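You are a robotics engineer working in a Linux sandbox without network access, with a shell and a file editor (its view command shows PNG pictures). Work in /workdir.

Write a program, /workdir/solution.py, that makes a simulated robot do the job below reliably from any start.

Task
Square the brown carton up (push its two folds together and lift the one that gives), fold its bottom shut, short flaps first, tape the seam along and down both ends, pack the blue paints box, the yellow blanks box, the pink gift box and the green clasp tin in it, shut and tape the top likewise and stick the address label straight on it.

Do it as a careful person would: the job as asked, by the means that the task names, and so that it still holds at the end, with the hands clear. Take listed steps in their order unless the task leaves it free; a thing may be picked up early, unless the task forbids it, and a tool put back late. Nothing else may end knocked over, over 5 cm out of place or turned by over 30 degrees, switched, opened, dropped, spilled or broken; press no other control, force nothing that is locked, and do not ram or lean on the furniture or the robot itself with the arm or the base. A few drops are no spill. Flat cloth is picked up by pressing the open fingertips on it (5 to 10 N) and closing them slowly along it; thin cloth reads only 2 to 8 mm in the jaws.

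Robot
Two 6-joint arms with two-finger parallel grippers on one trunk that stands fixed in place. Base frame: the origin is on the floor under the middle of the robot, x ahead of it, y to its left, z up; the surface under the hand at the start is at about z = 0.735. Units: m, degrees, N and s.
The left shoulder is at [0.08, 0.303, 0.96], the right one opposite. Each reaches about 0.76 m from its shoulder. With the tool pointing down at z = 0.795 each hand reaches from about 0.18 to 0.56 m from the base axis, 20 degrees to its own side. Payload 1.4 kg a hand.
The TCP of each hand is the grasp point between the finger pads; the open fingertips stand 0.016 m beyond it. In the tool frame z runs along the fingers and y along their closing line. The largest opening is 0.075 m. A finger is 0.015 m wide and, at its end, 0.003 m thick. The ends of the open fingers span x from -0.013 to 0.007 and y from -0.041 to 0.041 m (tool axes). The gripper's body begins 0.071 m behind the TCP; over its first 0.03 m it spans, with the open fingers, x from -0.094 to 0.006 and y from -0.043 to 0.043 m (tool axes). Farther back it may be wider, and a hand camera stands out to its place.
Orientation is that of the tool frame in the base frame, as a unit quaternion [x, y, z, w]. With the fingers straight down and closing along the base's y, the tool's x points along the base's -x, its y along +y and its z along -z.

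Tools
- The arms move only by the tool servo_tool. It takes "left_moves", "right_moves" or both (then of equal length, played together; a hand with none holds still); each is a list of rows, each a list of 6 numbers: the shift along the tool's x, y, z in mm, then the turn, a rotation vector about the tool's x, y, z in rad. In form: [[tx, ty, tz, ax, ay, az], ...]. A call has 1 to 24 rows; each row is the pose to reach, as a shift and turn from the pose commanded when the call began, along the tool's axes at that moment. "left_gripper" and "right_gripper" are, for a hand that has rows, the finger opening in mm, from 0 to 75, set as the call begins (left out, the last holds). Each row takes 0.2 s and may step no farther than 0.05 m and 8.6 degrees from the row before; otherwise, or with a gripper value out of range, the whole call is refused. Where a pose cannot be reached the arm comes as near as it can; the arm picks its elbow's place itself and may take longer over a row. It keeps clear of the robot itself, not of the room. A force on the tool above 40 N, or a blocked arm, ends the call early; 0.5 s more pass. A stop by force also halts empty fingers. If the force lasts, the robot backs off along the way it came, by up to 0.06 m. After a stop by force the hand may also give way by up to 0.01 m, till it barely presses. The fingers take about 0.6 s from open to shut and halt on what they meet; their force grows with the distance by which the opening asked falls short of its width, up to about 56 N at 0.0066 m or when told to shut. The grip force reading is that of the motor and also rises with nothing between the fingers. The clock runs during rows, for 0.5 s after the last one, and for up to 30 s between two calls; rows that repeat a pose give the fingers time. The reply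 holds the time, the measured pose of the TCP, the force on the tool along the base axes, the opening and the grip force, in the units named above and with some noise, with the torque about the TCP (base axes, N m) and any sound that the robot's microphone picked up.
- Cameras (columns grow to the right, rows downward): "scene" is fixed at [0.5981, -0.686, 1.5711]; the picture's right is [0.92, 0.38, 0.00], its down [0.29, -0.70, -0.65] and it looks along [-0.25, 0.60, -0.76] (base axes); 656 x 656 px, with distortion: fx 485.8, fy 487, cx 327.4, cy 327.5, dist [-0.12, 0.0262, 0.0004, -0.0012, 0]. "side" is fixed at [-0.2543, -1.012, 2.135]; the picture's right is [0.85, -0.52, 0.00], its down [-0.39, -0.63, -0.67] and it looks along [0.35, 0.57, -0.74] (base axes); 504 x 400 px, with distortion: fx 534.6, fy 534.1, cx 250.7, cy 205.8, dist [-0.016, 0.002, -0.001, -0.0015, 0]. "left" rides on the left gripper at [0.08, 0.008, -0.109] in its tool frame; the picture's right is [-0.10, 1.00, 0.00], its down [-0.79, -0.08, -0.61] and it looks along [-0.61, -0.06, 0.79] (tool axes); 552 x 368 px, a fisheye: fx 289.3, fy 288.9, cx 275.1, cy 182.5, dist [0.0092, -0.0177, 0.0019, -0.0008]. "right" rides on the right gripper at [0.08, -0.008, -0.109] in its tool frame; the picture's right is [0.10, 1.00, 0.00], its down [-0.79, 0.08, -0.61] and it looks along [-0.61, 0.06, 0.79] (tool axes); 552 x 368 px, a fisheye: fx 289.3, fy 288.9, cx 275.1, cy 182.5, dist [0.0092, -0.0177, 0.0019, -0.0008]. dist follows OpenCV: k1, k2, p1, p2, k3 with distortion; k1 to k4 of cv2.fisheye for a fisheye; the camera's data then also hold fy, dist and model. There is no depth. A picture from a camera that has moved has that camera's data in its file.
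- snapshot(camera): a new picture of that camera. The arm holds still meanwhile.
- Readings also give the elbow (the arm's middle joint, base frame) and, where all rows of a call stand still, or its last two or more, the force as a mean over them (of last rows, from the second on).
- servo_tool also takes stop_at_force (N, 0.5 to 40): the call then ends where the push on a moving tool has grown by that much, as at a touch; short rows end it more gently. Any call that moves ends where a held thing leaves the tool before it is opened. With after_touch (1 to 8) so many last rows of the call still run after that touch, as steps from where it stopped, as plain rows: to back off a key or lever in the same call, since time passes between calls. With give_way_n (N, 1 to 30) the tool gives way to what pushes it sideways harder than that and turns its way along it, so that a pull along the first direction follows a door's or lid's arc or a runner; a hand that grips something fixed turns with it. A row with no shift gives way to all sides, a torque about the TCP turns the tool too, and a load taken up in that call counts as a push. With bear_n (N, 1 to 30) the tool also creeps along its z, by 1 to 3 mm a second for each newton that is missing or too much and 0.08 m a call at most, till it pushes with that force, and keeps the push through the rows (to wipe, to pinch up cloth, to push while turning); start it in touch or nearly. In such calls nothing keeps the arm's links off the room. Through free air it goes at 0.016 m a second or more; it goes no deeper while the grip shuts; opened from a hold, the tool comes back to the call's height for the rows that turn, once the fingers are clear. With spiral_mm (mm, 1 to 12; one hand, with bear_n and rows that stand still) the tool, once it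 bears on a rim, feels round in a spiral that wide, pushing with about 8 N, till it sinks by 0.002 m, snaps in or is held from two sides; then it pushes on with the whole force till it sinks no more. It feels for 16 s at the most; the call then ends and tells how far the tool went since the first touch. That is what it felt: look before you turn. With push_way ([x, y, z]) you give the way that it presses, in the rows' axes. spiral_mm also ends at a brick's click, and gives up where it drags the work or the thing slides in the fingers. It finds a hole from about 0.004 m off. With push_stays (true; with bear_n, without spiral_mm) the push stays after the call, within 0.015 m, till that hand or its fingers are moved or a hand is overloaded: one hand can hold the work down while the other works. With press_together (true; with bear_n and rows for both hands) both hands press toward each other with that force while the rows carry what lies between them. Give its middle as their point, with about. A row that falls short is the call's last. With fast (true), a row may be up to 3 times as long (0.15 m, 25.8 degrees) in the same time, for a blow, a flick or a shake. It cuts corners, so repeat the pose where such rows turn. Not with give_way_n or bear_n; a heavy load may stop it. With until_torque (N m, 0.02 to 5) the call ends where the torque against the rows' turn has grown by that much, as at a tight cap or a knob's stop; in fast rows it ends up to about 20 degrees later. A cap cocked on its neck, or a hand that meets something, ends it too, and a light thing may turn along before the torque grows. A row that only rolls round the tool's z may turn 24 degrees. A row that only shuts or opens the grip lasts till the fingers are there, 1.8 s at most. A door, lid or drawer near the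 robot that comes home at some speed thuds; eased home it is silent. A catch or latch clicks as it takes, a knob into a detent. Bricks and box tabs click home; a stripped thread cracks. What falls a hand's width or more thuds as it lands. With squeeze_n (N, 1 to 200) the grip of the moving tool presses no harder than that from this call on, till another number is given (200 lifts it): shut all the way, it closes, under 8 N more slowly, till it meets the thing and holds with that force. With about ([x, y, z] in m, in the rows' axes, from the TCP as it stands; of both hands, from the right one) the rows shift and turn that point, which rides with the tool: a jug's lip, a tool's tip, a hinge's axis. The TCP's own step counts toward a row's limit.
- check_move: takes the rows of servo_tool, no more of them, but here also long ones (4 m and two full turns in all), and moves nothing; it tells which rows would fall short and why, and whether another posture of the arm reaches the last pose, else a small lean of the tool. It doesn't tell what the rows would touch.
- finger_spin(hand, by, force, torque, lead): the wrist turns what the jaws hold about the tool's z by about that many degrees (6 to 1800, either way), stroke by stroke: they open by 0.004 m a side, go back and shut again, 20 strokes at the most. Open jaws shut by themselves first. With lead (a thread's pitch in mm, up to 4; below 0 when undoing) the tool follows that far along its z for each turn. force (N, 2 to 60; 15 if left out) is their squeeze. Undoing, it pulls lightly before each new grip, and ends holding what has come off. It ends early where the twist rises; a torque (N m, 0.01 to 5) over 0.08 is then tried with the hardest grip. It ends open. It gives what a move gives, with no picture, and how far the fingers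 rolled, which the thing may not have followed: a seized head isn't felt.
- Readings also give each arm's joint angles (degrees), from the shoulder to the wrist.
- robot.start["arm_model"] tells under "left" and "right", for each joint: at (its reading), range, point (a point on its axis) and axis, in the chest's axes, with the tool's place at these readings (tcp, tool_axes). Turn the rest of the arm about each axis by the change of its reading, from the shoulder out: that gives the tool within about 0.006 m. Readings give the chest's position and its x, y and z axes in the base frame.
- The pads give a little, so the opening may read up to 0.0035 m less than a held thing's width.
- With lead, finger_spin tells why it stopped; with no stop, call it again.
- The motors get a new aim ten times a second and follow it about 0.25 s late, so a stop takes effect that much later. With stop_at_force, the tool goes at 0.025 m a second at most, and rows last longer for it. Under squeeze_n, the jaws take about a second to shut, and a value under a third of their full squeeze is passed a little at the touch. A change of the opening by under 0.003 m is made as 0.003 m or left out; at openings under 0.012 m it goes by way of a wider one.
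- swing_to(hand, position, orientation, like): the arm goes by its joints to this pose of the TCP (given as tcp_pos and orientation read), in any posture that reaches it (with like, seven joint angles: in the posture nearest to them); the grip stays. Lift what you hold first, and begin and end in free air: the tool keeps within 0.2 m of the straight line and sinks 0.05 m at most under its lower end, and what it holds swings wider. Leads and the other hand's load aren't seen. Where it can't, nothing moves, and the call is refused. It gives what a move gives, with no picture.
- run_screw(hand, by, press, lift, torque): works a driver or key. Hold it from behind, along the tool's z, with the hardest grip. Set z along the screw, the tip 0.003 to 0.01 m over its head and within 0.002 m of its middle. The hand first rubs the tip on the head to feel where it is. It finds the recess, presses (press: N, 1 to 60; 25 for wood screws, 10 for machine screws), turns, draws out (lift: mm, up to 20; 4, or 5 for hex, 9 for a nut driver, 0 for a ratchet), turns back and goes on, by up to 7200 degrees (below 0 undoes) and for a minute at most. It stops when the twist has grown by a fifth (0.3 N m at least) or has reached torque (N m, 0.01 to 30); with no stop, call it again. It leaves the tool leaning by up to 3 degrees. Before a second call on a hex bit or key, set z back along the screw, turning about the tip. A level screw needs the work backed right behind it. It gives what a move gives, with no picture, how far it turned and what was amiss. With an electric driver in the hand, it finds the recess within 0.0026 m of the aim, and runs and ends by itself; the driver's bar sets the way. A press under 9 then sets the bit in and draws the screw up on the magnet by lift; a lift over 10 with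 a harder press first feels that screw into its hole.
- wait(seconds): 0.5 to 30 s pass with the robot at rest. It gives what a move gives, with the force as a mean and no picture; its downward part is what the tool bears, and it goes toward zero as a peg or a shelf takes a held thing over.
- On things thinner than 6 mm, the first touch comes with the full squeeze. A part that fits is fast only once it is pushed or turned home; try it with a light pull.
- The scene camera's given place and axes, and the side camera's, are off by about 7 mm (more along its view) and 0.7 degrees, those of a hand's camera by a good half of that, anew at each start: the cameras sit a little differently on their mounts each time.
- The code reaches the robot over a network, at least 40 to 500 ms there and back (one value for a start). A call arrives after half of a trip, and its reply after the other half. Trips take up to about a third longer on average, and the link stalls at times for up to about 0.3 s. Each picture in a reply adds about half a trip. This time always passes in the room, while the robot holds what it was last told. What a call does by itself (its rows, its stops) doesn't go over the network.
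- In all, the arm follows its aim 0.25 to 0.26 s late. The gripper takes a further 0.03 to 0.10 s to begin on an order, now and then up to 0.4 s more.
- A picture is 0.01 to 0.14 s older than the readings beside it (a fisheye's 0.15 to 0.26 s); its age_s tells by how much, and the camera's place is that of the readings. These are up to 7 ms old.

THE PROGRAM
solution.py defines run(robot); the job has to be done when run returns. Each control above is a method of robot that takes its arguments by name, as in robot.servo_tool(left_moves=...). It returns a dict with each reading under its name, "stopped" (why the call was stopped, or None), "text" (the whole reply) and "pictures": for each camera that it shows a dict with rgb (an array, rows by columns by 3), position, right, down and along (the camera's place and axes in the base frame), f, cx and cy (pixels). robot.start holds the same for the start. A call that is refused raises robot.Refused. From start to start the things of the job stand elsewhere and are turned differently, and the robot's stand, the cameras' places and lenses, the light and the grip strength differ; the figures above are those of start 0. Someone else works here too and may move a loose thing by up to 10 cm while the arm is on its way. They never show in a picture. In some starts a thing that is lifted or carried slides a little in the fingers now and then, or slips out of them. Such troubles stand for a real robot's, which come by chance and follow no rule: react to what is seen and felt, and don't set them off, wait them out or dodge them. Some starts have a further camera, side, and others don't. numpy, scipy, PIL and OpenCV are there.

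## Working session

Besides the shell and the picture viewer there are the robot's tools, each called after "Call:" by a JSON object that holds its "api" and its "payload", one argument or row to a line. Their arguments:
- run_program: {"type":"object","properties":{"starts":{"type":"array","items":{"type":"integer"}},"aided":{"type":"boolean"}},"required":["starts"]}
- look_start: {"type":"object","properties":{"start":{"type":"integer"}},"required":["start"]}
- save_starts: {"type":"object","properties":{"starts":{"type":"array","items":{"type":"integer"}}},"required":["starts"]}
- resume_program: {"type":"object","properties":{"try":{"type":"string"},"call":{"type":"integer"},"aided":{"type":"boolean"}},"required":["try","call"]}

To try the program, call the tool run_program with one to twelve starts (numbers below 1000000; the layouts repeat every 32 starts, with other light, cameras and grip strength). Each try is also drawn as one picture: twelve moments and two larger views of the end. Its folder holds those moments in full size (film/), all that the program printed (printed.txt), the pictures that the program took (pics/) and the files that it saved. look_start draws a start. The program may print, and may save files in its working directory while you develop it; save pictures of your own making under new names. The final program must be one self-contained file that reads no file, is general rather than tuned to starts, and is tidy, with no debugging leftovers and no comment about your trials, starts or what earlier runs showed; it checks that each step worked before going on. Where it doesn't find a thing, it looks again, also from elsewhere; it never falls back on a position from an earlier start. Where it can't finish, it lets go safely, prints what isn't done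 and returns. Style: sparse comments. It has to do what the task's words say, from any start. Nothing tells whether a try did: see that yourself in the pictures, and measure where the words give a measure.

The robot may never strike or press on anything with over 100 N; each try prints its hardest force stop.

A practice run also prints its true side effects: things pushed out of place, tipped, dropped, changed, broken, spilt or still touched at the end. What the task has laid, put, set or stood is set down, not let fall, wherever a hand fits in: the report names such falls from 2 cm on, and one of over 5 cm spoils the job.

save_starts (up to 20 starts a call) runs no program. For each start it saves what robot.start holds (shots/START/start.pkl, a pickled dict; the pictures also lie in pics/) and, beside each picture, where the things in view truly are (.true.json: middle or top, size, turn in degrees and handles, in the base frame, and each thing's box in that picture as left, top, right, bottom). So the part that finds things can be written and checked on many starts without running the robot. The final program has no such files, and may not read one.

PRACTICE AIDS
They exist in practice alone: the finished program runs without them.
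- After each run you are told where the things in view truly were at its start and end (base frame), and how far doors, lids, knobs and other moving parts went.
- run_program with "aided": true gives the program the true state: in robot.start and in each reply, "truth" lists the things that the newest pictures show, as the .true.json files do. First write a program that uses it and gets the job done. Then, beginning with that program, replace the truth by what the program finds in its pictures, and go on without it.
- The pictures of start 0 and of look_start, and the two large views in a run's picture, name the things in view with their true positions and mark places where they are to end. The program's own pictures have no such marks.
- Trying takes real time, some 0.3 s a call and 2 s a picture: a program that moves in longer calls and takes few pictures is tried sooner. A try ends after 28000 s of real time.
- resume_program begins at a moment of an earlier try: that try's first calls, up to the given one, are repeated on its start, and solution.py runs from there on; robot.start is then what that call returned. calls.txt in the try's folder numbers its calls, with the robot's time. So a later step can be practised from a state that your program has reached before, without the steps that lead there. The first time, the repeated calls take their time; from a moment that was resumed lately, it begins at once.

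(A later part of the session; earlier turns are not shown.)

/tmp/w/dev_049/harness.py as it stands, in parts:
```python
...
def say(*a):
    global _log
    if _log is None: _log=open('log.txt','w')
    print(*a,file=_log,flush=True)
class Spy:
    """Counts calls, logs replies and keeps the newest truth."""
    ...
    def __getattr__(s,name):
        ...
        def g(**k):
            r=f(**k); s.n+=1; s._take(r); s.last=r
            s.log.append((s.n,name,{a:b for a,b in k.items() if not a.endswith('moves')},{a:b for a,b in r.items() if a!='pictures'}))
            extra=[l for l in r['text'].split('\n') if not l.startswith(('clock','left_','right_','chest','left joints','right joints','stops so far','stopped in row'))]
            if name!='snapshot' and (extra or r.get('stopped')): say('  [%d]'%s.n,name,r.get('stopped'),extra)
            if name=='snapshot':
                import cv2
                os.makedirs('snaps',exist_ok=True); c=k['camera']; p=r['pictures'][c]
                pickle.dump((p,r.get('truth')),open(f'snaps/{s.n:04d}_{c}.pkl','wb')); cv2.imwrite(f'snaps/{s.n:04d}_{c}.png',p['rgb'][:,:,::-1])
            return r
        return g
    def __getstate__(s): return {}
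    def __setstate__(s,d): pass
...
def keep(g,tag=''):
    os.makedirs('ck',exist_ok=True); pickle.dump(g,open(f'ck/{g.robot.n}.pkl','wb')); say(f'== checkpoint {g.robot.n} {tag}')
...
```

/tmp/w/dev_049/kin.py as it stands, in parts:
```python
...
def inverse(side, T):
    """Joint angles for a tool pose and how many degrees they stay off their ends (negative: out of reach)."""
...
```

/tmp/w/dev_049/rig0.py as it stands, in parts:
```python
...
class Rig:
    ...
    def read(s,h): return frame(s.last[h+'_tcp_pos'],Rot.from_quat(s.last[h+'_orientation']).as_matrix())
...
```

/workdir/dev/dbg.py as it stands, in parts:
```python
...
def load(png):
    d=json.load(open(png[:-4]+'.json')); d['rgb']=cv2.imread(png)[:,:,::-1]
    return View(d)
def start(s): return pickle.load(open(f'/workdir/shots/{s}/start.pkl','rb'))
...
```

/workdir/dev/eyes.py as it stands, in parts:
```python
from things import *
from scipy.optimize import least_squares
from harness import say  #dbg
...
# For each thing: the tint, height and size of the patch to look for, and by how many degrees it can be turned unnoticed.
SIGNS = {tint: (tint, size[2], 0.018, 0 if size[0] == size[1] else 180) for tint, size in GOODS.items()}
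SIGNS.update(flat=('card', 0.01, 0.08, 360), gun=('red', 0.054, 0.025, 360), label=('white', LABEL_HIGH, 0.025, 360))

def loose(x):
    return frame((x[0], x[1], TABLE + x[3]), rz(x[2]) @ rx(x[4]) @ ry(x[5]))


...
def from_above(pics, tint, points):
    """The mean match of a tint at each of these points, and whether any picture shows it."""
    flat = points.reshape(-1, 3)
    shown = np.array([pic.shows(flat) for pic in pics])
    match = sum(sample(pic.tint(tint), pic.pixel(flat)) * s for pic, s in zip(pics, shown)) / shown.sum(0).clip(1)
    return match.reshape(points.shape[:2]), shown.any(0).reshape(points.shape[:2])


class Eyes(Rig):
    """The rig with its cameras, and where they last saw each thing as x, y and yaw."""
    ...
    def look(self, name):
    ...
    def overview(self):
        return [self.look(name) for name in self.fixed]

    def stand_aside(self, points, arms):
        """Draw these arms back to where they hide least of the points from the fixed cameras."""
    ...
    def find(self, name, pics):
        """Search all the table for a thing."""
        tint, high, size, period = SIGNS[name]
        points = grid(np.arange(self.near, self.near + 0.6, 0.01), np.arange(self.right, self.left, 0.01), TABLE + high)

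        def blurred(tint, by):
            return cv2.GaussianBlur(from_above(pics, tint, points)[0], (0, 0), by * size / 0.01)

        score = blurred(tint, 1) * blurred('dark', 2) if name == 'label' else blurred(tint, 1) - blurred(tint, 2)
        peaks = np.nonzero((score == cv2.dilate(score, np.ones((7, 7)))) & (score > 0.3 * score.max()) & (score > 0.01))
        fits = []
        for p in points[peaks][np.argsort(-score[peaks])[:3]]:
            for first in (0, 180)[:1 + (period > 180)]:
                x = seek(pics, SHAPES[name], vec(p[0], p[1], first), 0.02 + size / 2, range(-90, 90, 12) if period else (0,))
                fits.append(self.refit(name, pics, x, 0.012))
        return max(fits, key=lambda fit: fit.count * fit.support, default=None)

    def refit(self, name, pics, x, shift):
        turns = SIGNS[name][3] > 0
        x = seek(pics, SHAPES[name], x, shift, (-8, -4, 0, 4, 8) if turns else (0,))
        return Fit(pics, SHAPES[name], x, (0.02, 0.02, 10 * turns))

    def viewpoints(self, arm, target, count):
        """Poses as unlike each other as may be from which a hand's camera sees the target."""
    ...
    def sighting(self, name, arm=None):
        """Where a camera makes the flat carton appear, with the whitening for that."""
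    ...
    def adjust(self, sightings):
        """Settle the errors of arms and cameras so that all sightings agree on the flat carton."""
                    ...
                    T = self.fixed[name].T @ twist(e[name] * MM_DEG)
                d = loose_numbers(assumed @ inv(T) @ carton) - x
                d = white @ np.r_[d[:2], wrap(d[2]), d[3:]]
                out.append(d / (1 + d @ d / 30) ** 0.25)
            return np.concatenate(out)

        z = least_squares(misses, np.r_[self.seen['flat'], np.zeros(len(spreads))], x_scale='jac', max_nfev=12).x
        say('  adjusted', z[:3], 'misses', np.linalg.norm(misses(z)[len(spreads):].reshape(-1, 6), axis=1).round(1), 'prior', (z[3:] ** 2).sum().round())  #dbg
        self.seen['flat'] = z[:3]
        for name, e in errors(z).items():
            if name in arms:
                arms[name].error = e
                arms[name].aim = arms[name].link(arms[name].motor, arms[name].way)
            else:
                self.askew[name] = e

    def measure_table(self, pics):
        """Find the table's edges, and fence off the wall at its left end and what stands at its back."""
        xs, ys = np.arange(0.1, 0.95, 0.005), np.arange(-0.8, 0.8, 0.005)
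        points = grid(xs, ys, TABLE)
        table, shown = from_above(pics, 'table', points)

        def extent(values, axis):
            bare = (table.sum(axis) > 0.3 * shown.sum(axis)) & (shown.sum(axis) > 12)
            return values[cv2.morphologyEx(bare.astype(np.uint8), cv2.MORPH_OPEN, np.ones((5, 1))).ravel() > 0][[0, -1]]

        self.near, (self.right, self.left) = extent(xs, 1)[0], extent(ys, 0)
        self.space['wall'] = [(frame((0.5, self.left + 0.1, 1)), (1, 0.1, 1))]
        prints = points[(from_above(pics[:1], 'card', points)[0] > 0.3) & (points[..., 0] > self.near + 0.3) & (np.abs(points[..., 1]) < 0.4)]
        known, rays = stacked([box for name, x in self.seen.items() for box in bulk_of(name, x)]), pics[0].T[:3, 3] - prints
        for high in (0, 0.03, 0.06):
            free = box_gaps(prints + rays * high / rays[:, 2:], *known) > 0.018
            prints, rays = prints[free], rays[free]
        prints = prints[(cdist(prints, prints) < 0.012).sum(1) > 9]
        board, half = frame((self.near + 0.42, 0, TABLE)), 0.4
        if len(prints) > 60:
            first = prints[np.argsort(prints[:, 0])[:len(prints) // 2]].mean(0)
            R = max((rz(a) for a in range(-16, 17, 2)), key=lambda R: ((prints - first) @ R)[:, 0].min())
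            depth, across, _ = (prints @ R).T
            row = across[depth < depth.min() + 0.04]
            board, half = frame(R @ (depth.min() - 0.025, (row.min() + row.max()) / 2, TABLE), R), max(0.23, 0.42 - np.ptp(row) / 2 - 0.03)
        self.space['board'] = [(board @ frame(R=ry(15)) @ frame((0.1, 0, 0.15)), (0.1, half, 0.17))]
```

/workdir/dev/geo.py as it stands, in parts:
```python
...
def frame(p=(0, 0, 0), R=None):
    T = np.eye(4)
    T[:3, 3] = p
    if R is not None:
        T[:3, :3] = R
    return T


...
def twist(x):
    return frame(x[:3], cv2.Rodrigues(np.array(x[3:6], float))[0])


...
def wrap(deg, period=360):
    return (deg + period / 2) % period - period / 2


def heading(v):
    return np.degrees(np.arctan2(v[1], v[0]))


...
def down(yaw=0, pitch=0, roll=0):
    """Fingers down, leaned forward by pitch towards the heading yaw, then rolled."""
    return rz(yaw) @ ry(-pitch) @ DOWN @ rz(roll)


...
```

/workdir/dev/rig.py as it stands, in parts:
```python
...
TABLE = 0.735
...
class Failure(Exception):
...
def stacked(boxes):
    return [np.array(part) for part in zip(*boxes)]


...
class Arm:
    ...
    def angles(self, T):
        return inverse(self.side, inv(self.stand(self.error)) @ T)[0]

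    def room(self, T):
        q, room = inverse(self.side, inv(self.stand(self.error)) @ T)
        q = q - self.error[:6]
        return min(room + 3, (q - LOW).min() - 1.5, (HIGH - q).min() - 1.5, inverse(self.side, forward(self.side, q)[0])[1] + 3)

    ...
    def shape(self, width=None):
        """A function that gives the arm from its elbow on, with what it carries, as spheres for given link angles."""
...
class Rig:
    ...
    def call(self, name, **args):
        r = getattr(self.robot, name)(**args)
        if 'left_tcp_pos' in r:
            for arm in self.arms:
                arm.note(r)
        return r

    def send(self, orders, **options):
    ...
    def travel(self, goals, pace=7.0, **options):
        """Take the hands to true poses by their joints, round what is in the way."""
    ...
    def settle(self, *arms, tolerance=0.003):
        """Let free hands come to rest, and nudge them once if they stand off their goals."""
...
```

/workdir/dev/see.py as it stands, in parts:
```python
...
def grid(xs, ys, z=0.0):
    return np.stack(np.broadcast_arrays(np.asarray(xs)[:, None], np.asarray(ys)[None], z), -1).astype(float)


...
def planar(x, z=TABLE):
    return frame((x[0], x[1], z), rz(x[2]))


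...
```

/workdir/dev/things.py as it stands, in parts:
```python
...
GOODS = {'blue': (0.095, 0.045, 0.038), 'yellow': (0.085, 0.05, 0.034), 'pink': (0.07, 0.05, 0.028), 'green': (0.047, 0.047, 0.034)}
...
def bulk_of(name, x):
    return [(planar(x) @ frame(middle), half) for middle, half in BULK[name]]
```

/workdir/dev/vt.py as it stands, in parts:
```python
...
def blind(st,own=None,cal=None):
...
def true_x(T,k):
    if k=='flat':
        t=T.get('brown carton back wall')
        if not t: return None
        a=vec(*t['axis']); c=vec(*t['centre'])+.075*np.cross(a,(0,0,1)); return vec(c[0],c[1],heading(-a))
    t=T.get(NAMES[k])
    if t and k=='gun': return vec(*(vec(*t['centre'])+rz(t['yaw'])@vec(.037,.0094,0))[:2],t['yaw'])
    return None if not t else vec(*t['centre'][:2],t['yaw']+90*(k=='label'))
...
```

View /workdir/v/a.png

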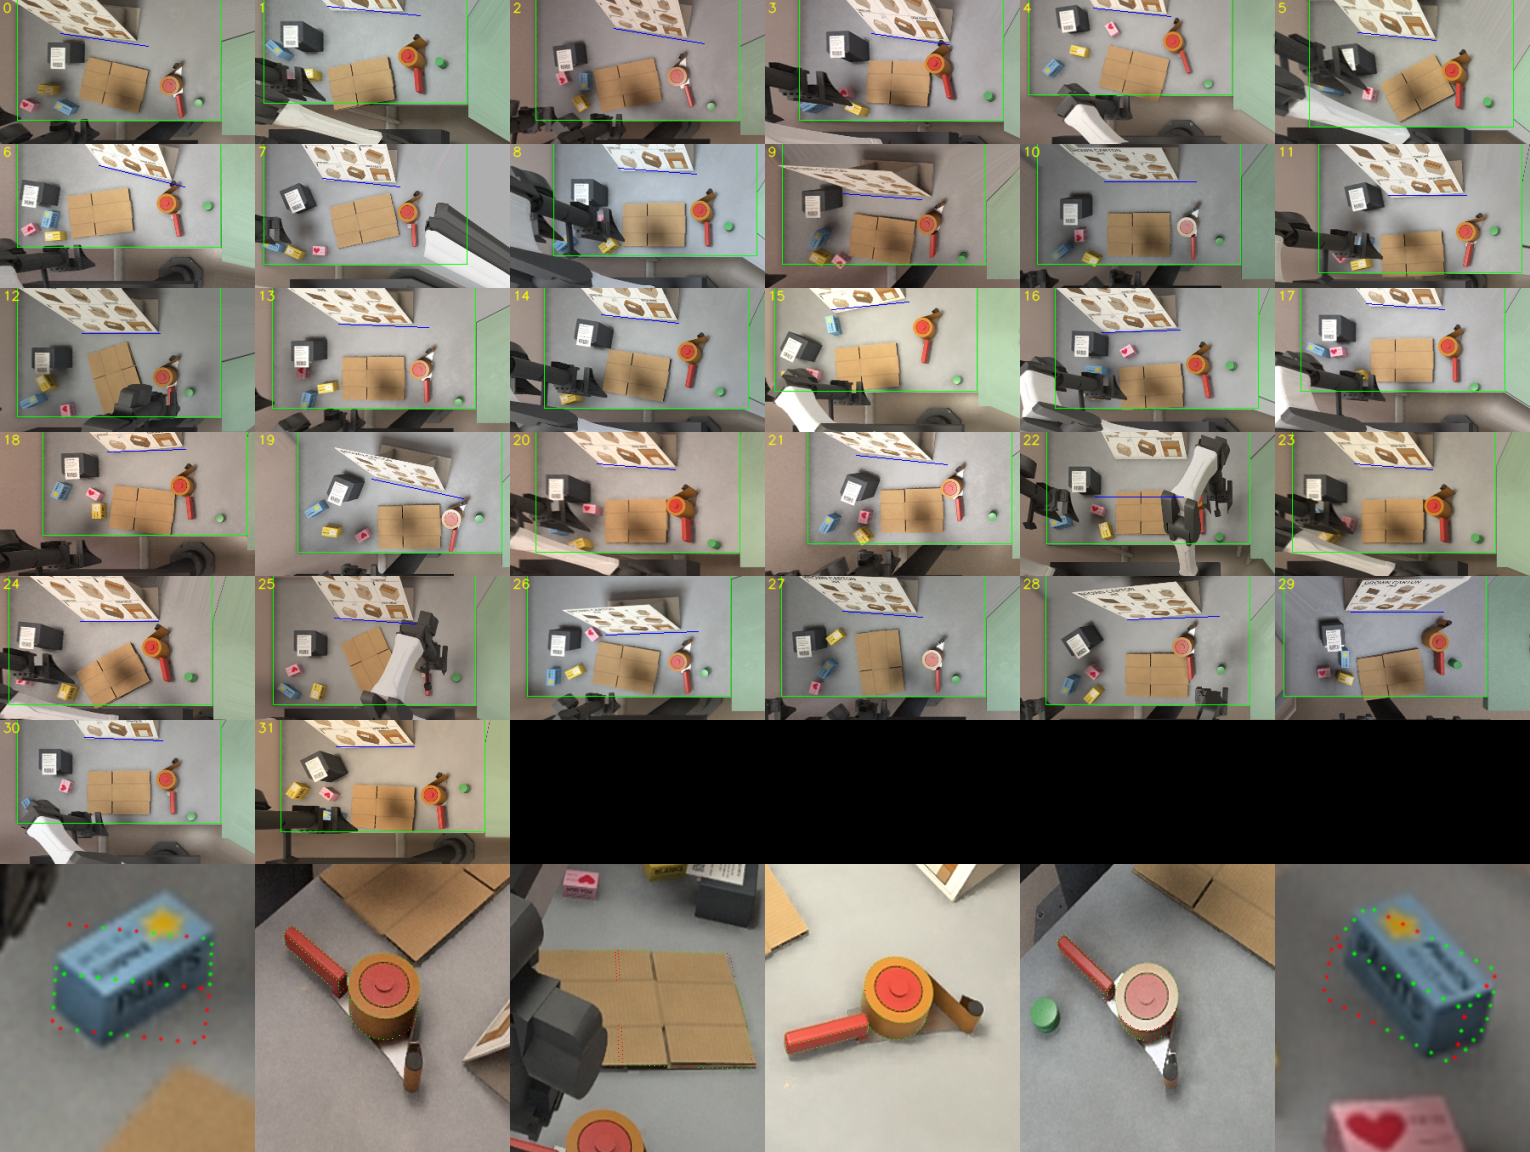

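```bash
cd /workdir; python3 - <<'E'
s=open('dev/eyes.py').read()
s=s.replace("SIGNS = {tint: (tint, size[2], 0.018,","SIGNS = {tint: (tint, size[2] / 2, 0.018,")
s=s.replace('''                fits.append(self.refit(name, pics, x, 0.012))
''','''                fits += [self.refit(name, pics, x + (0, 0, flip), 0.012) for flip in (0, 180)[:1 + (name == 'flat')]]
''').replace("0.02 + size / 2, range","0.025 + size / 2, range")
s+='''
    def note_down(self, name, fit, least=0.6):
        """Keep what was seen of a thing if enough of its outline bears it out."""
        if fit is None or fit.support < least or fit.count < 25:
            say('  not', name, fit and (fit.x, round(fit.support, 2), fit.count))  #dbg
            return False
        self.seen[name], self.space[name] = fit.x, bulk_of(name, fit.x)
        self.robot.judge(name, fit)  #dbg
        return True

    def peer(self, arm, target):
        """A picture from the hand's camera, taken from as nearly above the target as the arm can get."""
        ruler, balls, best = self.space.ruler(), arm.shape(), (-np.inf, None)
        facing = heading(target - (0.06, 0.3 * arm.side, 0))
        for yaw, pitch, off, far in itertools.product((0, -30, 30), (-15, 0, 15, 30), (15, 28, 42), (0.27, 0.34)):
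            R = down(facing + yaw, pitch)
            T = frame(target - R @ (ry(-off)[:, 2] * far + self.mounts[arm][:3, 3]), R)
            if arm.room(T) > 5 and ruler(balls(arm.angles(T))) > 0.03:
                best = max(best, (-abs(pitch + off) - abs(yaw) / 4 - 100 * far + min(off, 28), T), key=lambda b: b[0])
        if best[1] is None:
            return None
        self.travel({arm: best[1]})
        self.settle(arm, tolerance=1)
        return self.look(arm.name)

    def search(self, name, pics=None):
        """Find a thing with the fixed cameras, else with the hands' from one place after another."""
        fit = self.find(name, pics or self.overview())
        if self.note_down(name, fit, 0.72 if name in GOODS else 0.55):
            return
        hints = [fit.x[:2]] if fit and fit.count > 5 else []
        hints += [self.seen[name][:2]] if name in self.seen else []
        for x, y in hints + [(self.near + x, y) for y in (0.35, 0.1, -0.15, -0.4) for x in (0.1, 0.3)]:
            arm = self.L if y > 0 else self.R
            if not any(len(a.cargo) for a in self.arms):
                self.stand_aside(vec(x, y, TABLE)[None], [a for a in self.arms if a is not arm])
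            pic = None if len(arm.cargo) else self.peer(arm, vec(x, y, TABLE))
            if pic and self.note_down(name, self.find(name, [pic])):
                return
        raise Failure(f'the {WORDS[name]} cannot be found')

    def get_bearings(self):
        self.space['unknown'] = [(frame((0.6, 0, TABLE)), (0.42, 1, 0.095)), (frame((0.75, 0, 1)), (0.13, 0.4, 0.1)),
                                 (frame((0.5, 0.6, 1)), (1, 0.1, 1))]
        table = grid(np.linspace(0.25, 0.7, 10), np.linspace(-0.5, 0.5, 21), TABLE).reshape(-1, 3)
        self.stand_aside(table, self.arms)
        self.search('flat', [self.look('scene')])
        sightings = [s for name in self.fixed for s in self.sighting(name)]
        for arm in self.arms:
            for T in self.viewpoints(arm, vec(*self.seen['flat'][:2], TABLE), 9):
                self.travel({arm: T})
                self.settle(arm, tolerance=1)
                sightings += self.sighting(arm.name, arm)
            self.stand_aside(table, [arm])
        if min(sum(s[0] == arm.name for s in sightings) for arm in self.arms) < 3:
            raise Failure('the hands do not see the carton')
        self.sightings = sightings  #dbg
        self.adjust(sightings)
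        pics = self.overview()
        self.measure_table(pics)
        for name in ('label', 'gun', *GOODS):
            self.search(name, pics)
        self.fence_board(pics[0])
        del self.space['unknown']
'''
s=s.replace('''        self.space['wall'] = [(frame((0.5, self.left + 0.1, 1)), (1, 0.1, 1))]
        prints = points[(from_above(pics[:1], 'card', points)[0] > 0.3) & (points[..., 0] > self.near + 0.3) & (np.abs(points[..., 1]) < 0.4)]
        known, rays = stacked([box for name, x in self.seen.items() for box in bulk_of(name, x)]), pics[0].T[:3, 3] - prints
''','''        self.space['wall'] = [(frame((0.5, self.left + 0.1, 1)), (1, 0.1, 1))]

    def fence_board(self, pic):
        """Fence off the board at the back of the table, whose foot lies just before its lowest row of drawings."""
        points = grid(np.arange(self.near + 0.3, 0.95, 0.005), np.arange(-0.4, 0.4, 0.005), TABLE)
        prints = points[from_above([pic], 'card', points)[0] > 0.3]
        known, rays = stacked([box for name, x in self.seen.items() for box in bulk_of(name, x)]), pic.T[:3, 3] - prints
''').replace("and fence off the wall at its left end and what stands at its back.","and fence off the wall at its left end.")
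s=s.replace("        self.seen['flat'] = z[:3]\n","        self.seen['flat'], self.space['flat'] = z[:3], bulk_of('flat', z[:3])\n")
s=s.replace("from scipy.optimize","import itertools\nfrom scipy.optimize")
s=s.replace("def loose(x):","""WORDS = {'flat': 'carton', 'gun': 'tape gun', 'label': 'address label', 'blue': 'blue paints box', 'yellow': 'yellow blanks box',
         'pink': 'pink gift box', 'green': 'green clasp tin'}


def loose(x):""",1).replace("360))\n\n\nWORDS","360))\nWORDS")
open('dev/eyes.py','w').write(s)
s=open('dev/harness.py').read()
i=s.index("            if name=='snapshot':\n                import cv2"); j=s.index("            return r\n        return g")
s=s[:i]+s[j:]
s=s.replace("    def __getstate__(s): return {}","""    def saw(s,c,pic):
        import cv2
        os.makedirs('snaps',exist_ok=True); p=s.last['pictures'][c]
        pickle.dump(({k:v for k,v in p.items() if k!='rgb'},pic.T,pic.blind.astype(np.float32),pic.cast,s.last.get('truth')),open(f'snaps/{s.n:04d}_{c}.pkl','wb')); cv2.imwrite(f'snaps/{s.n:04d}_{c}.png',p['rgb'][:,:,::-1])
    def judge(s,name,fit):
        import vt
        x=vt.true_x(s.truth,name); d=None if x is None else np.r_[(fit.x-x)[:2]*1000,vt.wrap((fit.x-x)[2],vt.SIGNS[name][3] or 1e-9)].round(1)
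        say(s.n,'saw',name,fit.x,'%.2f/%d'%(fit.support,fit.count),'err',d)
    def __getstate__(s): return {}""")
s=s.replace("            s.log.append((s.n,name,{a:b for a,b in k.items() if not a.endswith('moves')},{a:b for a,b in r.items() if a!='pictures'}))\n","")
open('dev/harness.py','w').write(s)
E
cat > solution.py <<'E'
import sys; sys.path.insert(0,'/workdir/dev')
from eyes import *; from harness import *
@guarded
def run(robot):
    g=Eyes(Spy(robot)); g.get_bearings(); keep(g)
    say('near',g.near,g.right,g.left,g.space['board'][0][0][:3,3])
    for a in g.arms: say(a.name,a.error.round(1))
    say(g.askew)
    x=g.seen['flat']
    for a in g.arms:
        for t in ((0,.08),(.03,-.05)):
            p=g.peer(a,at(planar(x),(t[0],t[1]*a.side,0))); f=g.refit('flat',[p],x,.02); say('test',a.name,((f.x-x)*(1000,1000,1)).round(1))
        g.stand_aside(vec(*x[:2],TABLE)[None],[a])
E
cat > tools/dry.py <<'E'
"""kinematic dry run of solution.py with a frozen picture: only tells about exceptions"""
import sys,os,glob,shutil,pickle; sys.path.insert(0,'/workdir/dev'); sys.path.insert(0,'/workdir')
from rig import *
os.makedirs('/tmp/dry',exist_ok=True); os.chdir('/tmp/dry')
class Dry:
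    Refused=RuntimeError
    def __init__(s,n): s.start=pickle.load(open(f'/workdir/shots/{n}/start.pkl','rb')); s.rows=0; s.r={k:v for k,v in s.start.items() if k!='pictures'}; s.r.update(stopped=None,text='')
    def servo_tool(s,**k):
        for n,side in (('left',1),('right',-1)):
            if n+'_moves' in k:
                m=vec(*k[n+'_moves'][-1]); T=frame(s.r[n+'_tcp_pos'],Rot.from_quat(s.r[n+'_orientation']).as_matrix())@twist(np.r_[m[:3]/1000,m[3:]]); q=inverse(side,T)[0]
                s.r.update({n+'_tcp_pos':T[:3,3],n+'_orientation':Rot.from_matrix(T[:3,:3]).as_quat(),n+'_joint angles':[-side*q[0],q[1],0,q[2],q[3],90+side*q[4],-side*q[5]]})
        return dict(s.r)
    def wait(s,**k): return dict(s.r)
    def snapshot(s,camera): return dict(s.r,pictures={camera:s.start['pictures'][camera]})
import solution; d=Dry(int(sys.argv[1])); solution.run(d)
E
time python3 tools/dry.py 10; tail -30 /tmp/dry/log.txt | cut -c1-200
```

```text
EXC Traceback (most recent call last):
  File "/workdir/dev/harness.py", line 54, in run
    try: f(robot)
         ~^^^^^^^
  File "/workdir/solution.py", line 5, in run
    g=Eyes(Spy(robot)); g.get_bearings(); keep(g)
                        ~~~~~~~~~~~~~~^^
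  File "/workdir/dev/eyes.py", line 245, in get_bearings
    raise Failure('the hands do not see the carton')
rig.Failure: the hands do not see the carton

  [51] servo_tool None ['']
  [52] servo_tool None ['']
  sighting right [ 0.498  0.029 -8.695  0.    -2.535  1.006] 0.09 24
  [54] servo_tool None ['']
  [55] servo_tool None ['']
  [56] servo_tool None ['']
  sighting right [ 0.368  0.079  6.982  0.026 -5.746  5.229] 0.22 53
  [58] servo_tool None ['']
  [59] servo_tool None ['']
  sighting right [  0.367   0.01  -12.601  -0.015   1.43    1.803] 0.08 21
  [61] servo_tool None ['']
  [62] servo_tool None ['']
  sighting right [ 0.51   0.101  6.092  0.    -0.229 -6.342] 0.19 52
  [64] servo_tool None ['']
  [65] servo_tool None ['']
  sighting right [ 0.506  0.07  10.277 -0.019 -2.305 -3.073] 0.09 23
  [67] servo_tool None ['']
  [68] servo_tool None ['']
Traceback (most recent call last):
  File "/workdir/dev/harness.py", line 54, in run
    try: f(robot)
         ~^^^^^^^
  File "/workdir/solution.py", line 5, in run
    g=Eyes(Spy(robot)); g.get_bearings(); keep(g)
                        ~~~~~~~~~~~~~~^^
  File "/workdir/dev/eyes.py", line 245, in get_bearings
    raise Failure('the hands do not see the carton')
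rig.Failure: the hands do not see the carton

real time 4
real	0m4.491s
user	0m6.712s
sys	0m0.160s
```

Call:
{"api": "run_program", "payload": {
  "starts": [12,4,8,22,29,11],
  "aided": true
}}

```text
start 12: the program ran to its end; ended at 172 s after 83 calls; force stops 0; side effects: none; picture: runs/058_start12/film.png
truly, at the start (base frame, m): blue paints box middle [0.294, 0.519, 0.754], turned 116.0 degrees; brown carton inside top [0.479, 0.126, 0.813], turned -162.0 degrees; yellow blanks box middle [0.398, 0.447, 0.752], turned -150.0 degrees; pink gift box middle [0.239, 0.329, 0.749], turned -172.0 degrees; green clasp tin middle [0.343, -0.373, 0.752], turned 104.0 degrees; address label middle [0.508, 0.384, 0.81], turned -90.0 degrees; red tape gun middle [0.396, -0.252, 0.764], turned 2.0 degrees; label feeder middle [0.534, 0.384, 0.772], turned -90.0 degrees; brown carton back bottom flap middle [0.323, 0.12, 0.746], turned to 0.0 degrees (shut 90.0, open 0.0); brown carton front bottom flap middle [0.465, 0.168, 0.737], turned to 0.0 degrees (shut 90.0, open 0.0); brown carton right bottom flap middle [0.291, 0.106, 0.739], turned to -0.0 degrees (shut 90.0, open 0.0); brown carton left bottom flap middle [0.499, 0.175, 0.743], turned to 0.0 degrees (shut 90.0, open 0.0); brown carton right top flap middle [0.344, -0.056, 0.739], turned to -0.0 degrees (shut 90.0, open 0.0); brown carton back wall middle [0.351, 0.036, 0.746], turned to 178.0 degrees (shut 90.0, open 0.0); brown carton back top flap middle [0.379, -0.048, 0.746], turned to 0.0 degrees (shut 90.0, open 0.0); brown carton right wall middle [0.317, 0.025, 0.739], turned to 2.0 degrees (shut 90.0, open 0.0)
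truly, at the end (base frame, m): blue paints box middle [0.294, 0.519, 0.754], turned 116.0 degrees; brown carton inside top [0.479, 0.126, 0.813], turned -162.0 degrees; yellow blanks box middle [0.398, 0.447, 0.752], turned -150.0 degrees; pink gift box middle [0.239, 0.329, 0.749], turned -172.0 degrees; green clasp tin middle [0.343, -0.373, 0.752], turned 104.0 degrees; address label middle [0.508, 0.384, 0.81], turned -90.0 degrees; brown carton back bottom flap middle [0.323, 0.12, 0.746], turned to 0.0 degrees (shut 90.0, open 0.0); brown carton right bottom flap middle [0.291, 0.106, 0.739], turned to -0.0 degrees (shut 90.0, open 0.0); red tape gun middle [0.396, -0.252, 0.764], turned 2.0 degrees; brown carton back wall middle [0.351, 0.036, 0.746], turned to 178.0 degrees (shut 90.0, open 0.0); brown carton right top flap middle [0.344, -0.056, 0.739], turned to -0.0 degrees (shut 90.0, open 0.0); brown carton right wall middle [0.317, 0.025, 0.739], turned to 2.0 degrees (shut 90.0, open 0.0); brown carton back top flap middle [0.379, -0.048, 0.746], turned to 0.0 degrees (shut 90.0, open 0.0); brown carton front bottom flap middle [0.465, 0.168, 0.737], turned to 0.0 degrees (shut 90.0, open 0.0); brown carton left bottom flap middle [0.499, 0.175, 0.743], turned to 0.0 degrees (shut 90.0, open 0.0); brown carton left wall middle [0.526, 0.094, 0.743], turned to 2.0 degrees (shut 90.0, open 0.0)
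truly, parts that move: brown carton back bottom flap turns from 90 (shut) to 0 (open) degrees: 0 at the start, 0 to 0 on the way, 0 at the end; brown carton front bottom flap turns from 90 (shut) to 0 (open) degrees: 0 at the start, 0 to 0 on the way, 0 at the end; brown carton right bottom flap turns from 90 (shut) to 0 (open) degrees: -0 at the start, -0 to -0 on the way, -0 at the end; brown carton left bottom flap turns from 90 (shut) to 0 (open) degrees: 0 at the start, 0 to 0 on the way, 0 at the end; brown carton right top flap turns from 90 (shut) to 0 (open) degrees: -0 at the start, -0 to -0 on the way, -0 at the end; brown carton back wall turns from 90 (shut) to 0 (open) degrees: 178 at the start, 178 to 178 on the way, 178 at the end; brown carton back top flap turns from 90 (shut) to 0 (open) degrees: 0 at the start, 0 to 0 on the way, 0 at the end; brown carton right wall turns from 90 (shut) to 0 (open) degrees: 2 at the start, 2 to 2 on the way, 2 at the end

start 4: the program ran to its end; ended at 190 s after 100 calls; force stops 0; side effects: none; picture: runs/058_start4/film.png
truly, at the start (base frame, m): blue paints box middle [0.546, 0.534, 0.754], turned -44.0 degrees; brown carton inside top [0.494, 0.161, 0.813], turned -104.0 degrees; yellow blanks box middle [0.641, 0.384, 0.752], turned 77.0 degrees; pink gift box middle [0.77, 0.195, 0.749], turned -148.0 degrees; green clasp tin middle [0.454, -0.358, 0.752], turned 117.0 degrees; address label middle [0.785, 0.4, 0.81], turned -82.0 degrees; brown carton back bottom flap middle [0.414, 0.027, 0.746], turned to 0.0 degrees (shut 90.0, open 0.0); brown carton right bottom flap middle [0.409, -0.008, 0.739], turned to -0.0 degrees (shut 90.0, open 0.0); brown carton back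 wall middle [0.5, 0.005, 0.746], turned to 178.0 degrees (shut 90.0, open 0.0); brown carton right wall middle [0.491, -0.029, 0.739], turned to 2.0 degrees (shut 90.0, open 0.0); brown carton front bottom flap middle [0.451, 0.172, 0.737], turned to 0.0 degrees (shut 90.0, open 0.0); brown carton left bottom flap middle [0.464, 0.205, 0.743], turned to 0.0 degrees (shut 90.0, open 0.0); brown carton right top flap middle [0.573, -0.05, 0.739], turned to -0.0 degrees (shut 90.0, open 0.0); brown carton back top flap middle [0.586, -0.017, 0.746], turned to 0.0 degrees (shut 90.0, open 0.0); brown carton left wall middle [0.546, 0.184, 0.743], turned to 2.0 degrees (shut 90.0, open 0.0); brown carton front top flap middle [0.623, 0.128, 0.737], turned to 0.0 degrees (shut 90.0, open 0.0)
truly, at the end (base frame, m): blue paints box middle [0.546, 0.534, 0.754], turned -44.0 degrees; brown carton inside top [0.494, 0.161, 0.813], turned -104.0 degrees; yellow blanks box middle [0.641, 0.384, 0.752], turned 77.0 degrees; pink gift box middle [0.77, 0.195, 0.749], turned -148.0 degrees; green clasp tin middle [0.454, -0.358, 0.752], turned 117.0 degrees; address label middle [0.785, 0.4, 0.81], turned -82.0 degrees; brown carton front bottom flap middle [0.451, 0.172, 0.737], turned to 0.0 degrees (shut 90.0, open 0.0); brown carton left bottom flap middle [0.464, 0.205, 0.743], turned to 0.0 degrees (shut 90.0, open 0.0); brown carton back bottom flap middle [0.414, 0.027, 0.746], turned to 0.0 degrees (shut 90.0, open 0.0); brown carton right bottom flap middle [0.409, -0.008, 0.739], turned to -0.0 degrees (shut 90.0, open 0.0); brown carton left wall middle [0.546, 0.184, 0.743], turned to 2.0 degrees (shut 90.0, open 0.0); brown carton back wall middle [0.5, 0.005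, 0.746], turned to 178.0 degrees (shut 90.0, open 0.0); brown carton right wall middle [0.491, -0.029, 0.739], turned to 2.0 degrees (shut 90.0, open 0.0); brown carton left top flap middle [0.628, 0.163, 0.743], turned to 0.0 degrees (shut 90.0, open 0.0); brown carton front top flap middle [0.623, 0.128, 0.737], turned to 0.0 degrees (shut 90.0, open 0.0); brown carton right top flap middle [0.573, -0.05, 0.739], turned to -0.0 degrees (shut 90.0, open 0.0)
truly, parts that move: brown carton back bottom flap turns from 90 (shut) to 0 (open) degrees: 0 at the start, 0 to 0 on the way, 0 at the end; brown carton right bottom flap turns from 90 (shut) to 0 (open) degrees: -0 at the start, -0 to -0 on the way, -0 at the end; brown carton back wall turns from 90 (shut) to 0 (open) degrees: 178 at the start, 178 to 178 on the way, 178 at the end; brown carton right wall turns from 90 (shut) to 0 (open) degrees: 2 at the start, 2 to 2 on the way, 2 at the end; brown carton front bottom flap turns from 90 (shut) to 0 (open) degrees: 0 at the start, 0 to 0 on the way, 0 at the end; brown carton left bottom flap turns from 90 (shut) to 0 (open) degrees: 0 at the start, 0 to 0 on the way, 0 at the end; brown carton right top flap turns from 90 (shut) to 0 (open) degrees: -0 at the start, -0 to -0 on the way, -0 at the end; brown carton back top flap turns from 90 (shut) to 0 (open) degrees: 0 at the start, 0 to 0 on the way, 0 at the end

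start 8: the program ran to its end; ended at 171 s after 82 calls; force stops 0; side effects: none; picture: runs/058_start8/film.png
truly, at the start (base frame, m): blue paints box middle [0.361, 0.397, 0.754], turned 129.0 degrees; brown carton inside top [0.428, -0.026, 0.813], turned -90.0 degrees; yellow blanks box middle [0.347, 0.146, 0.752], turned 126.0 degrees; pink gift box middle [0.492, 0.169, 0.749], turned 15.0 degrees; green clasp tin middle [0.457, -0.54, 0.752], turned 143.0 degrees; address label middle [0.608, 0.234, 0.81], turned -90.0 degrees; brown carton back bottom flap middle [0.384, -0.176, 0.746], turned to 0.0 degrees (shut 90.0, open 0.0); brown carton right bottom flap middle [0.388, -0.211, 0.739], turned to -0.0 degrees (shut 90.0, open 0.0); brown carton front bottom flap middle [0.384, -0.026, 0.737], turned to 0.0 degrees (shut 90.0, open 0.0); brown carton left bottom flap middle [0.388, 0.009, 0.743], turned to 0.0 degrees (shut 90.0, open 0.0); brown carton back wall middle [0.473, -0.176, 0.746], turned to 178.0 degrees (shut 90.0, open 0.0); brown carton right wall middle [0.473, -0.211, 0.739], turned to 2.0 degrees (shut 90.0, open 0.0); brown carton left wall middle [0.473, 0.009, 0.743], turned to 2.0 degrees (shut 90.0, open 0.0); brown carton back top flap middle [0.562, -0.176, 0.746], turned to 0.0 degrees (shut 90.0, open 0.0); brown carton right top flap middle [0.558, -0.211, 0.739], turned to -0.0 degrees (shut 90.0, open 0.0); brown carton front top flap middle [0.562, -0.026, 0.737], turned to 0.0 degrees (shut 90.0, open 0.0)
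truly, at the end (base frame, m): brown carton middle [0.473, -0.026, 0.737], turned -90.0 degrees; blue paints box middle [0.361, 0.397, 0.754], turned 129.0 degrees; brown carton inside top [0.428, -0.026, 0.813], turned -90.0 degrees; yellow blanks box middle [0.347, 0.146, 0.752], turned 126.0 degrees; pink gift box middle [0.492, 0.169, 0.749], turned 15.0 degrees; green clasp tin middle [0.457, -0.54, 0.752], turned 143.0 degrees; address label middle [0.608, 0.234, 0.81], turned -90.0 degrees; brown carton back bottom flap middle [0.384, -0.176, 0.746], turned to 0.0 degrees (shut 90.0, open 0.0); brown carton right bottom flap middle [0.388, -0.211, 0.739], turned to -0.0 degrees (shut 90.0, open 0.0); brown carton back wall middle [0.473, -0.176, 0.746], turned to 178.0 degrees (shut 90.0, open 0.0); brown carton front bottom flap middle [0.384, -0.026, 0.737], turned to 0.0 degrees (shut 90.0, open 0.0); brown carton right wall middle [0.473, -0.211, 0.739], turned to 2.0 degrees (shut 90.0, open 0.0); brown carton left bottom flap middle [0.388, 0.009, 0.743], turned to 0.0 degrees (shut 90.0, open 0.0); brown carton left wall middle [0.473, 0.009, 0.743], turned to 2.0 degrees (shut 90.0, open 0.0); brown carton back top flap middle [0.562, -0.176, 0.746], turned to 0.0 degrees (shut 90.0, open 0.0); brown carton right top flap middle [0.558, -0.211, 0.739], turned to -0.0 degrees (shut 90.0, open 0.0)
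truly, parts that move: brown carton back bottom flap turns from 90 (shut) to 0 (open) degrees: 0 at the start, 0 to 0 on the way, 0 at the end; brown carton right bottom flap turns from 90 (shut) to 0 (open) degrees: -0 at the start, -0 to -0 on the way, -0 at the end; brown carton front bottom flap turns from 90 (shut) to 0 (open) degrees: 0 at the start, 0 to 0 on the way, 0 at the end; brown carton left bottom flap turns from 90 (shut) to 0 (open) degrees: 0 at the start, 0 to 0 on the way, 0 at the end; brown carton back wall turns from 90 (shut) to 0 (open) degrees: 178 at the start, 178 to 178 on the way, 178 at the end; brown carton right wall turns from 90 (shut) to 0 (open) degrees: 2 at the start, 2 to 2 on the way, 2 at the end; brown carton left wall turns from 90 (shut) to 0 (open) degrees: 2 at the start, 2 to 2 on the way, 2 at the end; brown carton back top flap turns from 90 (shut) to 0 (open) degrees: 0 at the start, 0 to 0 on the way, 0 at the end

start 22: the program ran to its end; ended at 163 s after 86 calls; force stops 0; side effects: none; picture: runs/058_start22/film.png
truly, at the start (base frame, m): brown carton middle [0.473, 0.074, 0.737], turned -90.0 degrees; blue paints box middle [0.409, 0.487, 0.754], turned -75.0 degrees; brown carton inside top [0.428, 0.074, 0.813], turned -90.0 degrees; yellow blanks box middle [0.362, 0.227, 0.752], turned -163.0 degrees; pink gift box middle [0.481, 0.277, 0.749], turned -109.0 degrees; green clasp tin middle [0.326, -0.423, 0.752], turned 27.0 degrees; address label middle [0.608, 0.334, 0.81], turned -90.0 degrees; brown carton left bottom flap middle [0.388, 0.109, 0.743], turned to 0.0 degrees (shut 90.0, open 0.0); red tape gun middle [0.496, -0.302, 0.764], turned 2.0 degrees;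 brown carton front bottom flap middle [0.384, 0.074, 0.737], turned to 0.0 degrees (shut 90.0, open 0.0); brown carton left wall middle [0.473, 0.109, 0.743], turned to 2.0 degrees (shut 90.0, open 0.0); brown carton left top flap middle [0.558, 0.109, 0.743], turned to 0.0 degrees (shut 90.0, open 0.0); label feeder middle [0.634, 0.334, 0.772], turned -90.0 degrees; brown carton front top flap middle [0.562, 0.074, 0.737], turned to 0.0 degrees (shut 90.0, open 0.0); brown carton right bottom flap middle [0.388, -0.111, 0.739], turned to -0.0 degrees (shut 90.0, open 0.0); brown carton back bottom flap middle [0.384, -0.076, 0.746], turned to 0.0 degrees (shut 90.0, open 0.0)
truly, at the end (base frame, m): brown carton middle [0.473, 0.074, 0.737], turned -90.0 degrees; blue paints box middle [0.409, 0.487, 0.754], turned -75.0 degrees; brown carton inside top [0.428, 0.074, 0.813], turned -90.0 degrees; yellow blanks box middle [0.362, 0.227, 0.752], turned -163.0 degrees; pink gift box middle [0.481, 0.277, 0.749], turned -109.0 degrees; green clasp tin middle [0.326, -0.423, 0.752], turned 27.0 degrees; address label middle [0.608, 0.334, 0.81], turned -90.0 degrees; brown carton left bottom flap middle [0.388, 0.109, 0.743], turned to 0.0 degrees (shut 90.0, open 0.0); brown carton front bottom flap middle [0.384, 0.074, 0.737], turned to 0.0 degrees (shut 90.0, open 0.0); brown carton left wall middle [0.473, 0.109, 0.743], turned to 2.0 degrees (shut 90.0, open 0.0); red tape gun middle [0.496, -0.302, 0.764], turned 2.0 degrees; brown carton back bottom flap middle [0.384, -0.076, 0.746], turned to 0.0 degrees (shut 90.0, open 0.0); brown carton left top flap middle [0.558, 0.109, 0.743], turned to 0.0 degrees (shut 90.0, open 0.0); brown carton front top flap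 middle [0.562, 0.074, 0.737], turned to 0.0 degrees (shut 90.0, open 0.0); brown carton right bottom flap middle [0.388, -0.111, 0.739], turned to -0.0 degrees (shut 90.0, open 0.0); brown carton back wall middle [0.473, -0.076, 0.746], turned to 178.0 degrees (shut 90.0, open 0.0)
truly, parts that move: brown carton left bottom flap turns from 90 (shut) to 0 (open) degrees: 0 at the start, 0 to 0 on the way, 0 at the end; brown carton front bottom flap turns from 90 (shut) to 0 (open) degrees: 0 at the start, 0 to 0 on the way, 0 at the end; brown carton left wall turns from 90 (shut) to 0 (open) degrees: 2 at the start, 2 to 2 on the way, 2 at the end; brown carton left top flap turns from 90 (shut) to 0 (open) degrees: 0 at the start, 0 to 0 on the way, 0 at the end; brown carton front top flap turns from 90 (shut) to 0 (open) degrees: 0 at the start, 0 to 0 on the way, 0 at the end; brown carton right bottom flap turns from 90 (shut) to 0 (open) degrees: -0 at the start, -0 to -0 on the way, -0 at the end; brown carton back bottom flap turns from 90 (shut) to 0 (open) degrees: 0 at the start, 0 to 0 on the way, 0 at the end; brown carton back wall turns from 90 (shut) to 0 (open) degrees: 178 at the start, 178 to 178 on the way, 178 at the end

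start 29: the program ran to its end; ended at 178 s after 93 calls; force stops 0; side effects: none; picture: runs/058_start29/film.png
truly, at the start (base frame, m): brown carton middle [0.362, 0.148, 0.737], turned -81.0 degrees; blue paints box middle [0.48, 0.351, 0.754], turned -178.0 degrees; brown carton inside top [0.318, 0.141, 0.813], turned -81.0 degrees; yellow blanks box middle [0.367, 0.346, 0.752], turned 71.0 degrees; pink gift box middle [0.398, 0.466, 0.749], turned -83.0 degrees; green clasp tin middle [0.444, -0.286, 0.752], turned -101.0 degrees; address label middle [0.597, 0.421, 0.81], turned -86.0 degrees; brown carton back bottom flap middle [0.299, -0.014, 0.746], turned to 0.0 degrees (shut 90.0, open 0.0); brown carton right bottom flap middle [0.308, -0.048, 0.739], turned to -0.0 degrees (shut 90.0, open 0.0); brown carton back wall middle [0.387, 0.0, 0.746], turned to 178.0 degrees (shut 90.0, open 0.0); brown carton front bottom flap middle [0.274, 0.134, 0.737], turned to 0.0 degrees (shut 90.0, open 0.0); brown carton left bottom flap middle [0.273, 0.169, 0.743], turned to 0.0 degrees (shut 90.0, open 0.0); brown carton right wall middle [0.392, -0.035, 0.739], turned to 2.0 degrees (shut 90.0, open 0.0); brown carton left wall middle [0.356, 0.183, 0.743], turned to 2.0 degrees (shut 90.0, open 0.0); brown carton back top flap middle [0.474, 0.015, 0.746], turned to 0.0 degrees (shut 90.0, open 0.0); brown carton right top flap middle [0.476, -0.02, 0.739], turned to -0.0 degrees (shut 90.0, open 0.0)
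truly, at the end (base frame, m): brown carton middle [0.362, 0.148, 0.737], turned -81.0 degrees; blue paints box middle [0.48, 0.351, 0.754], turned -178.0 degrees; brown carton inside top [0.318, 0.141, 0.813], turned -81.0 degrees; yellow blanks box middle [0.367, 0.346, 0.752], turned 71.0 degrees; pink gift box middle [0.398, 0.466, 0.749], turned -83.0 degrees; green clasp tin middle [0.444, -0.286, 0.752], turned -101.0 degrees; address label middle [0.597, 0.421, 0.81], turned -86.0 degrees; brown carton left bottom flap middle [0.273, 0.169, 0.743], turned to 0.0 degrees (shut 90.0, open 0.0); brown carton left wall middle [0.356, 0.183, 0.743], turned to 2.0 degrees (shut 90.0, open 0.0); brown carton front bottom flap middle [0.274, 0.134, 0.737], turned to 0.0 degrees (shut 90.0, open 0.0); brown carton left top flap middle [0.44, 0.197, 0.743], turned to 0.0 degrees (shut 90.0, open 0.0); brown carton front top flap middle [0.45, 0.163, 0.737], turned to 0.0 degrees (shut 90.0, open 0.0); brown carton back bottom flap middle [0.299, -0.014, 0.746], turned to 0.0 degrees (shut 90.0, open 0.0); brown carton back wall middle [0.387, 0.0, 0.746], turned to 178.0 degrees (shut 90.0, open 0.0); brown carton right bottom flap middle [0.308, -0.048, 0.739], turned to -0.0 degrees (shut 90.0, open 0.0); brown carton right wall middle [0.392, -0.035, 0.739], turned to 2.0 degrees (shut 90.0, open 0.0)
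truly, parts that move: brown carton back bottom flap turns from 90 (shut) to 0 (open) degrees: 0 at the start, 0 to 0 on the way, 0 at the end; brown carton right bottom flap turns from 90 (shut) to 0 (open) degrees: -0 at the start, -0 to -0 on the way, -0 at the end; brown carton back wall turns from 90 (shut) to 0 (open) degrees: 178 at the start, 178 to 178 on the way, 178 at the end; brown carton front bottom flap turns from 90 (shut) to 0 (open) degrees: 0 at the start, 0 to 0 on the way, 0 at the end; brown carton left bottom flap turns from 90 (shut) to 0 (open) degrees: 0 at the start, 0 to 0 on the way, 0 at the end; brown carton right wall turns from 90 (shut) to 0 (open) degrees: 2 at the start, 2 to 2 on the way, 2 at the end; brown carton left wall turns from 90 (shut) to 0 (open) degrees: 2 at the start, 2 to 2 on the way, 2 at the end; brown carton back top flap turns from 90 (shut) to 0 (open) degrees: 0 at the start, 0 to 0 on the way, 0 at the end

start 11: the program ran to its end; ended at 157 s after 87 calls; force stops 0; side effects: none; picture: runs/058_start11/film.png
truly, at the start (base frame, m): brown carton middle [0.295, 0.013, 0.737], turned -86.0 degrees; blue paints box middle [0.349, 0.197, 0.754], turned -11.0 degrees; brown carton inside top [0.251, 0.01, 0.813], turned -86.0 degrees; yellow blanks box middle [0.243, 0.219, 0.752], turned 103.0 degrees; pink gift box middle [0.292, 0.339, 0.749], turned 42.0 degrees; green clasp tin middle [0.435, -0.545, 0.752], turned 89.0 degrees; address label middle [0.591, 0.169, 0.81], turned -78.0 degrees; brown carton back wall middle [0.305, -0.137, 0.746], turned to 178.0 degrees (shut 90.0, open 0.0); brown carton back bottom flap middle [0.216, -0.142, 0.746], turned to 0.0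 degrees (shut 90.0, open 0.0); brown carton front bottom flap middle [0.207, 0.007, 0.737], turned to 0.0 degrees (shut 90.0, open 0.0); brown carton left wall middle [0.293, 0.048, 0.743], turned to 2.0 degrees (shut 90.0, open 0.0); brown carton right wall middle [0.307, -0.172, 0.739], turned to 2.0 degrees (shut 90.0, open 0.0); brown carton left bottom flap middle [0.208, 0.043, 0.743], turned to 0.0 degrees (shut 90.0, open 0.0); brown carton back top flap middle [0.393, -0.131, 0.746], turned to 0.0 degrees (shut 90.0, open 0.0); brown carton right bottom flap middle [0.222, -0.177, 0.739], turned to -0.0 degrees (shut 90.0, open 0.0); brown carton front top flap middle [0.384, 0.019, 0.737], turned to 0.0 degrees (shut 90.0, open 0.0)
truly, at the end (base frame, m): blue paints box middle [0.349, 0.197, 0.754], turned -11.0 degrees; brown carton inside top [0.251, 0.01, 0.813], turned -86.0 degrees; yellow blanks box middle [0.243, 0.219, 0.752], turned 103.0 degrees; pink gift box middle [0.292, 0.339, 0.749], turned 42.0 degrees; green clasp tin middle [0.435, -0.545, 0.752], turned 89.0 degrees; address label middle [0.591, 0.169, 0.81], turned -78.0 degrees; brown carton back wall middle [0.305, -0.137, 0.746], turned to 178.0 degrees (shut 90.0, open 0.0); brown carton right wall middle [0.307, -0.172, 0.739], turned to 2.0 degrees (shut 90.0, open 0.0); brown carton back bottom flap middle [0.216, -0.142, 0.746], turned to 0.0 degrees (shut 90.0, open 0.0); brown carton right bottom flap middle [0.222, -0.177, 0.739], turned to -0.0 degrees (shut 90.0, open 0.0); brown carton back top flap middle [0.393, -0.131, 0.746], turned to 0.0 degrees (shut 90.0, open 0.0); brown carton right top flap middle [0.392, -0.166, 0.739], turned to -0.0 degrees (shut 90.0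, open 0.0); brown carton left wall middle [0.293, 0.048, 0.743], turned to 2.0 degrees (shut 90.0, open 0.0); brown carton left bottom flap middle [0.208, 0.043, 0.743], turned to 0.0 degrees (shut 90.0, open 0.0); brown carton left top flap middle [0.378, 0.054, 0.743], turned to 0.0 degrees (shut 90.0, open 0.0); brown carton front bottom flap middle [0.207, 0.007, 0.737], turned to 0.0 degrees (shut 90.0, open 0.0)
truly, parts that move: brown carton back wall turns from 90 (shut) to 0 (open) degrees: 178 at the start, 178 to 178 on the way, 178 at the end; brown carton back bottom flap turns from 90 (shut) to 0 (open) degrees: 0 at the start, 0 to 0 on the way, 0 at the end; brown carton front bottom flap turns from 90 (shut) to 0 (open) degrees: 0 at the start, 0 to 0 on the way, 0 at the end; brown carton left wall turns from 90 (shut) to 0 (open) degrees: 2 at the start, 2 to 2 on the way, 2 at the end; brown carton right wall turns from 90 (shut) to 0 (open) degrees: 2 at the start, 2 to 2 on the way, 2 at the end; brown carton left bottom flap turns from 90 (shut) to 0 (open) degrees: 0 at the start, 0 to 0 on the way, 0 at the end; brown carton back top flap turns from 90 (shut) to 0 (open) degrees: 0 at the start, 0 to 0 on the way, 0 at the end; brown carton right bottom flap turns from 90 (shut) to 0 (open) degrees: -0 at the start, -0 to -0 on the way, -0 at the end
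```

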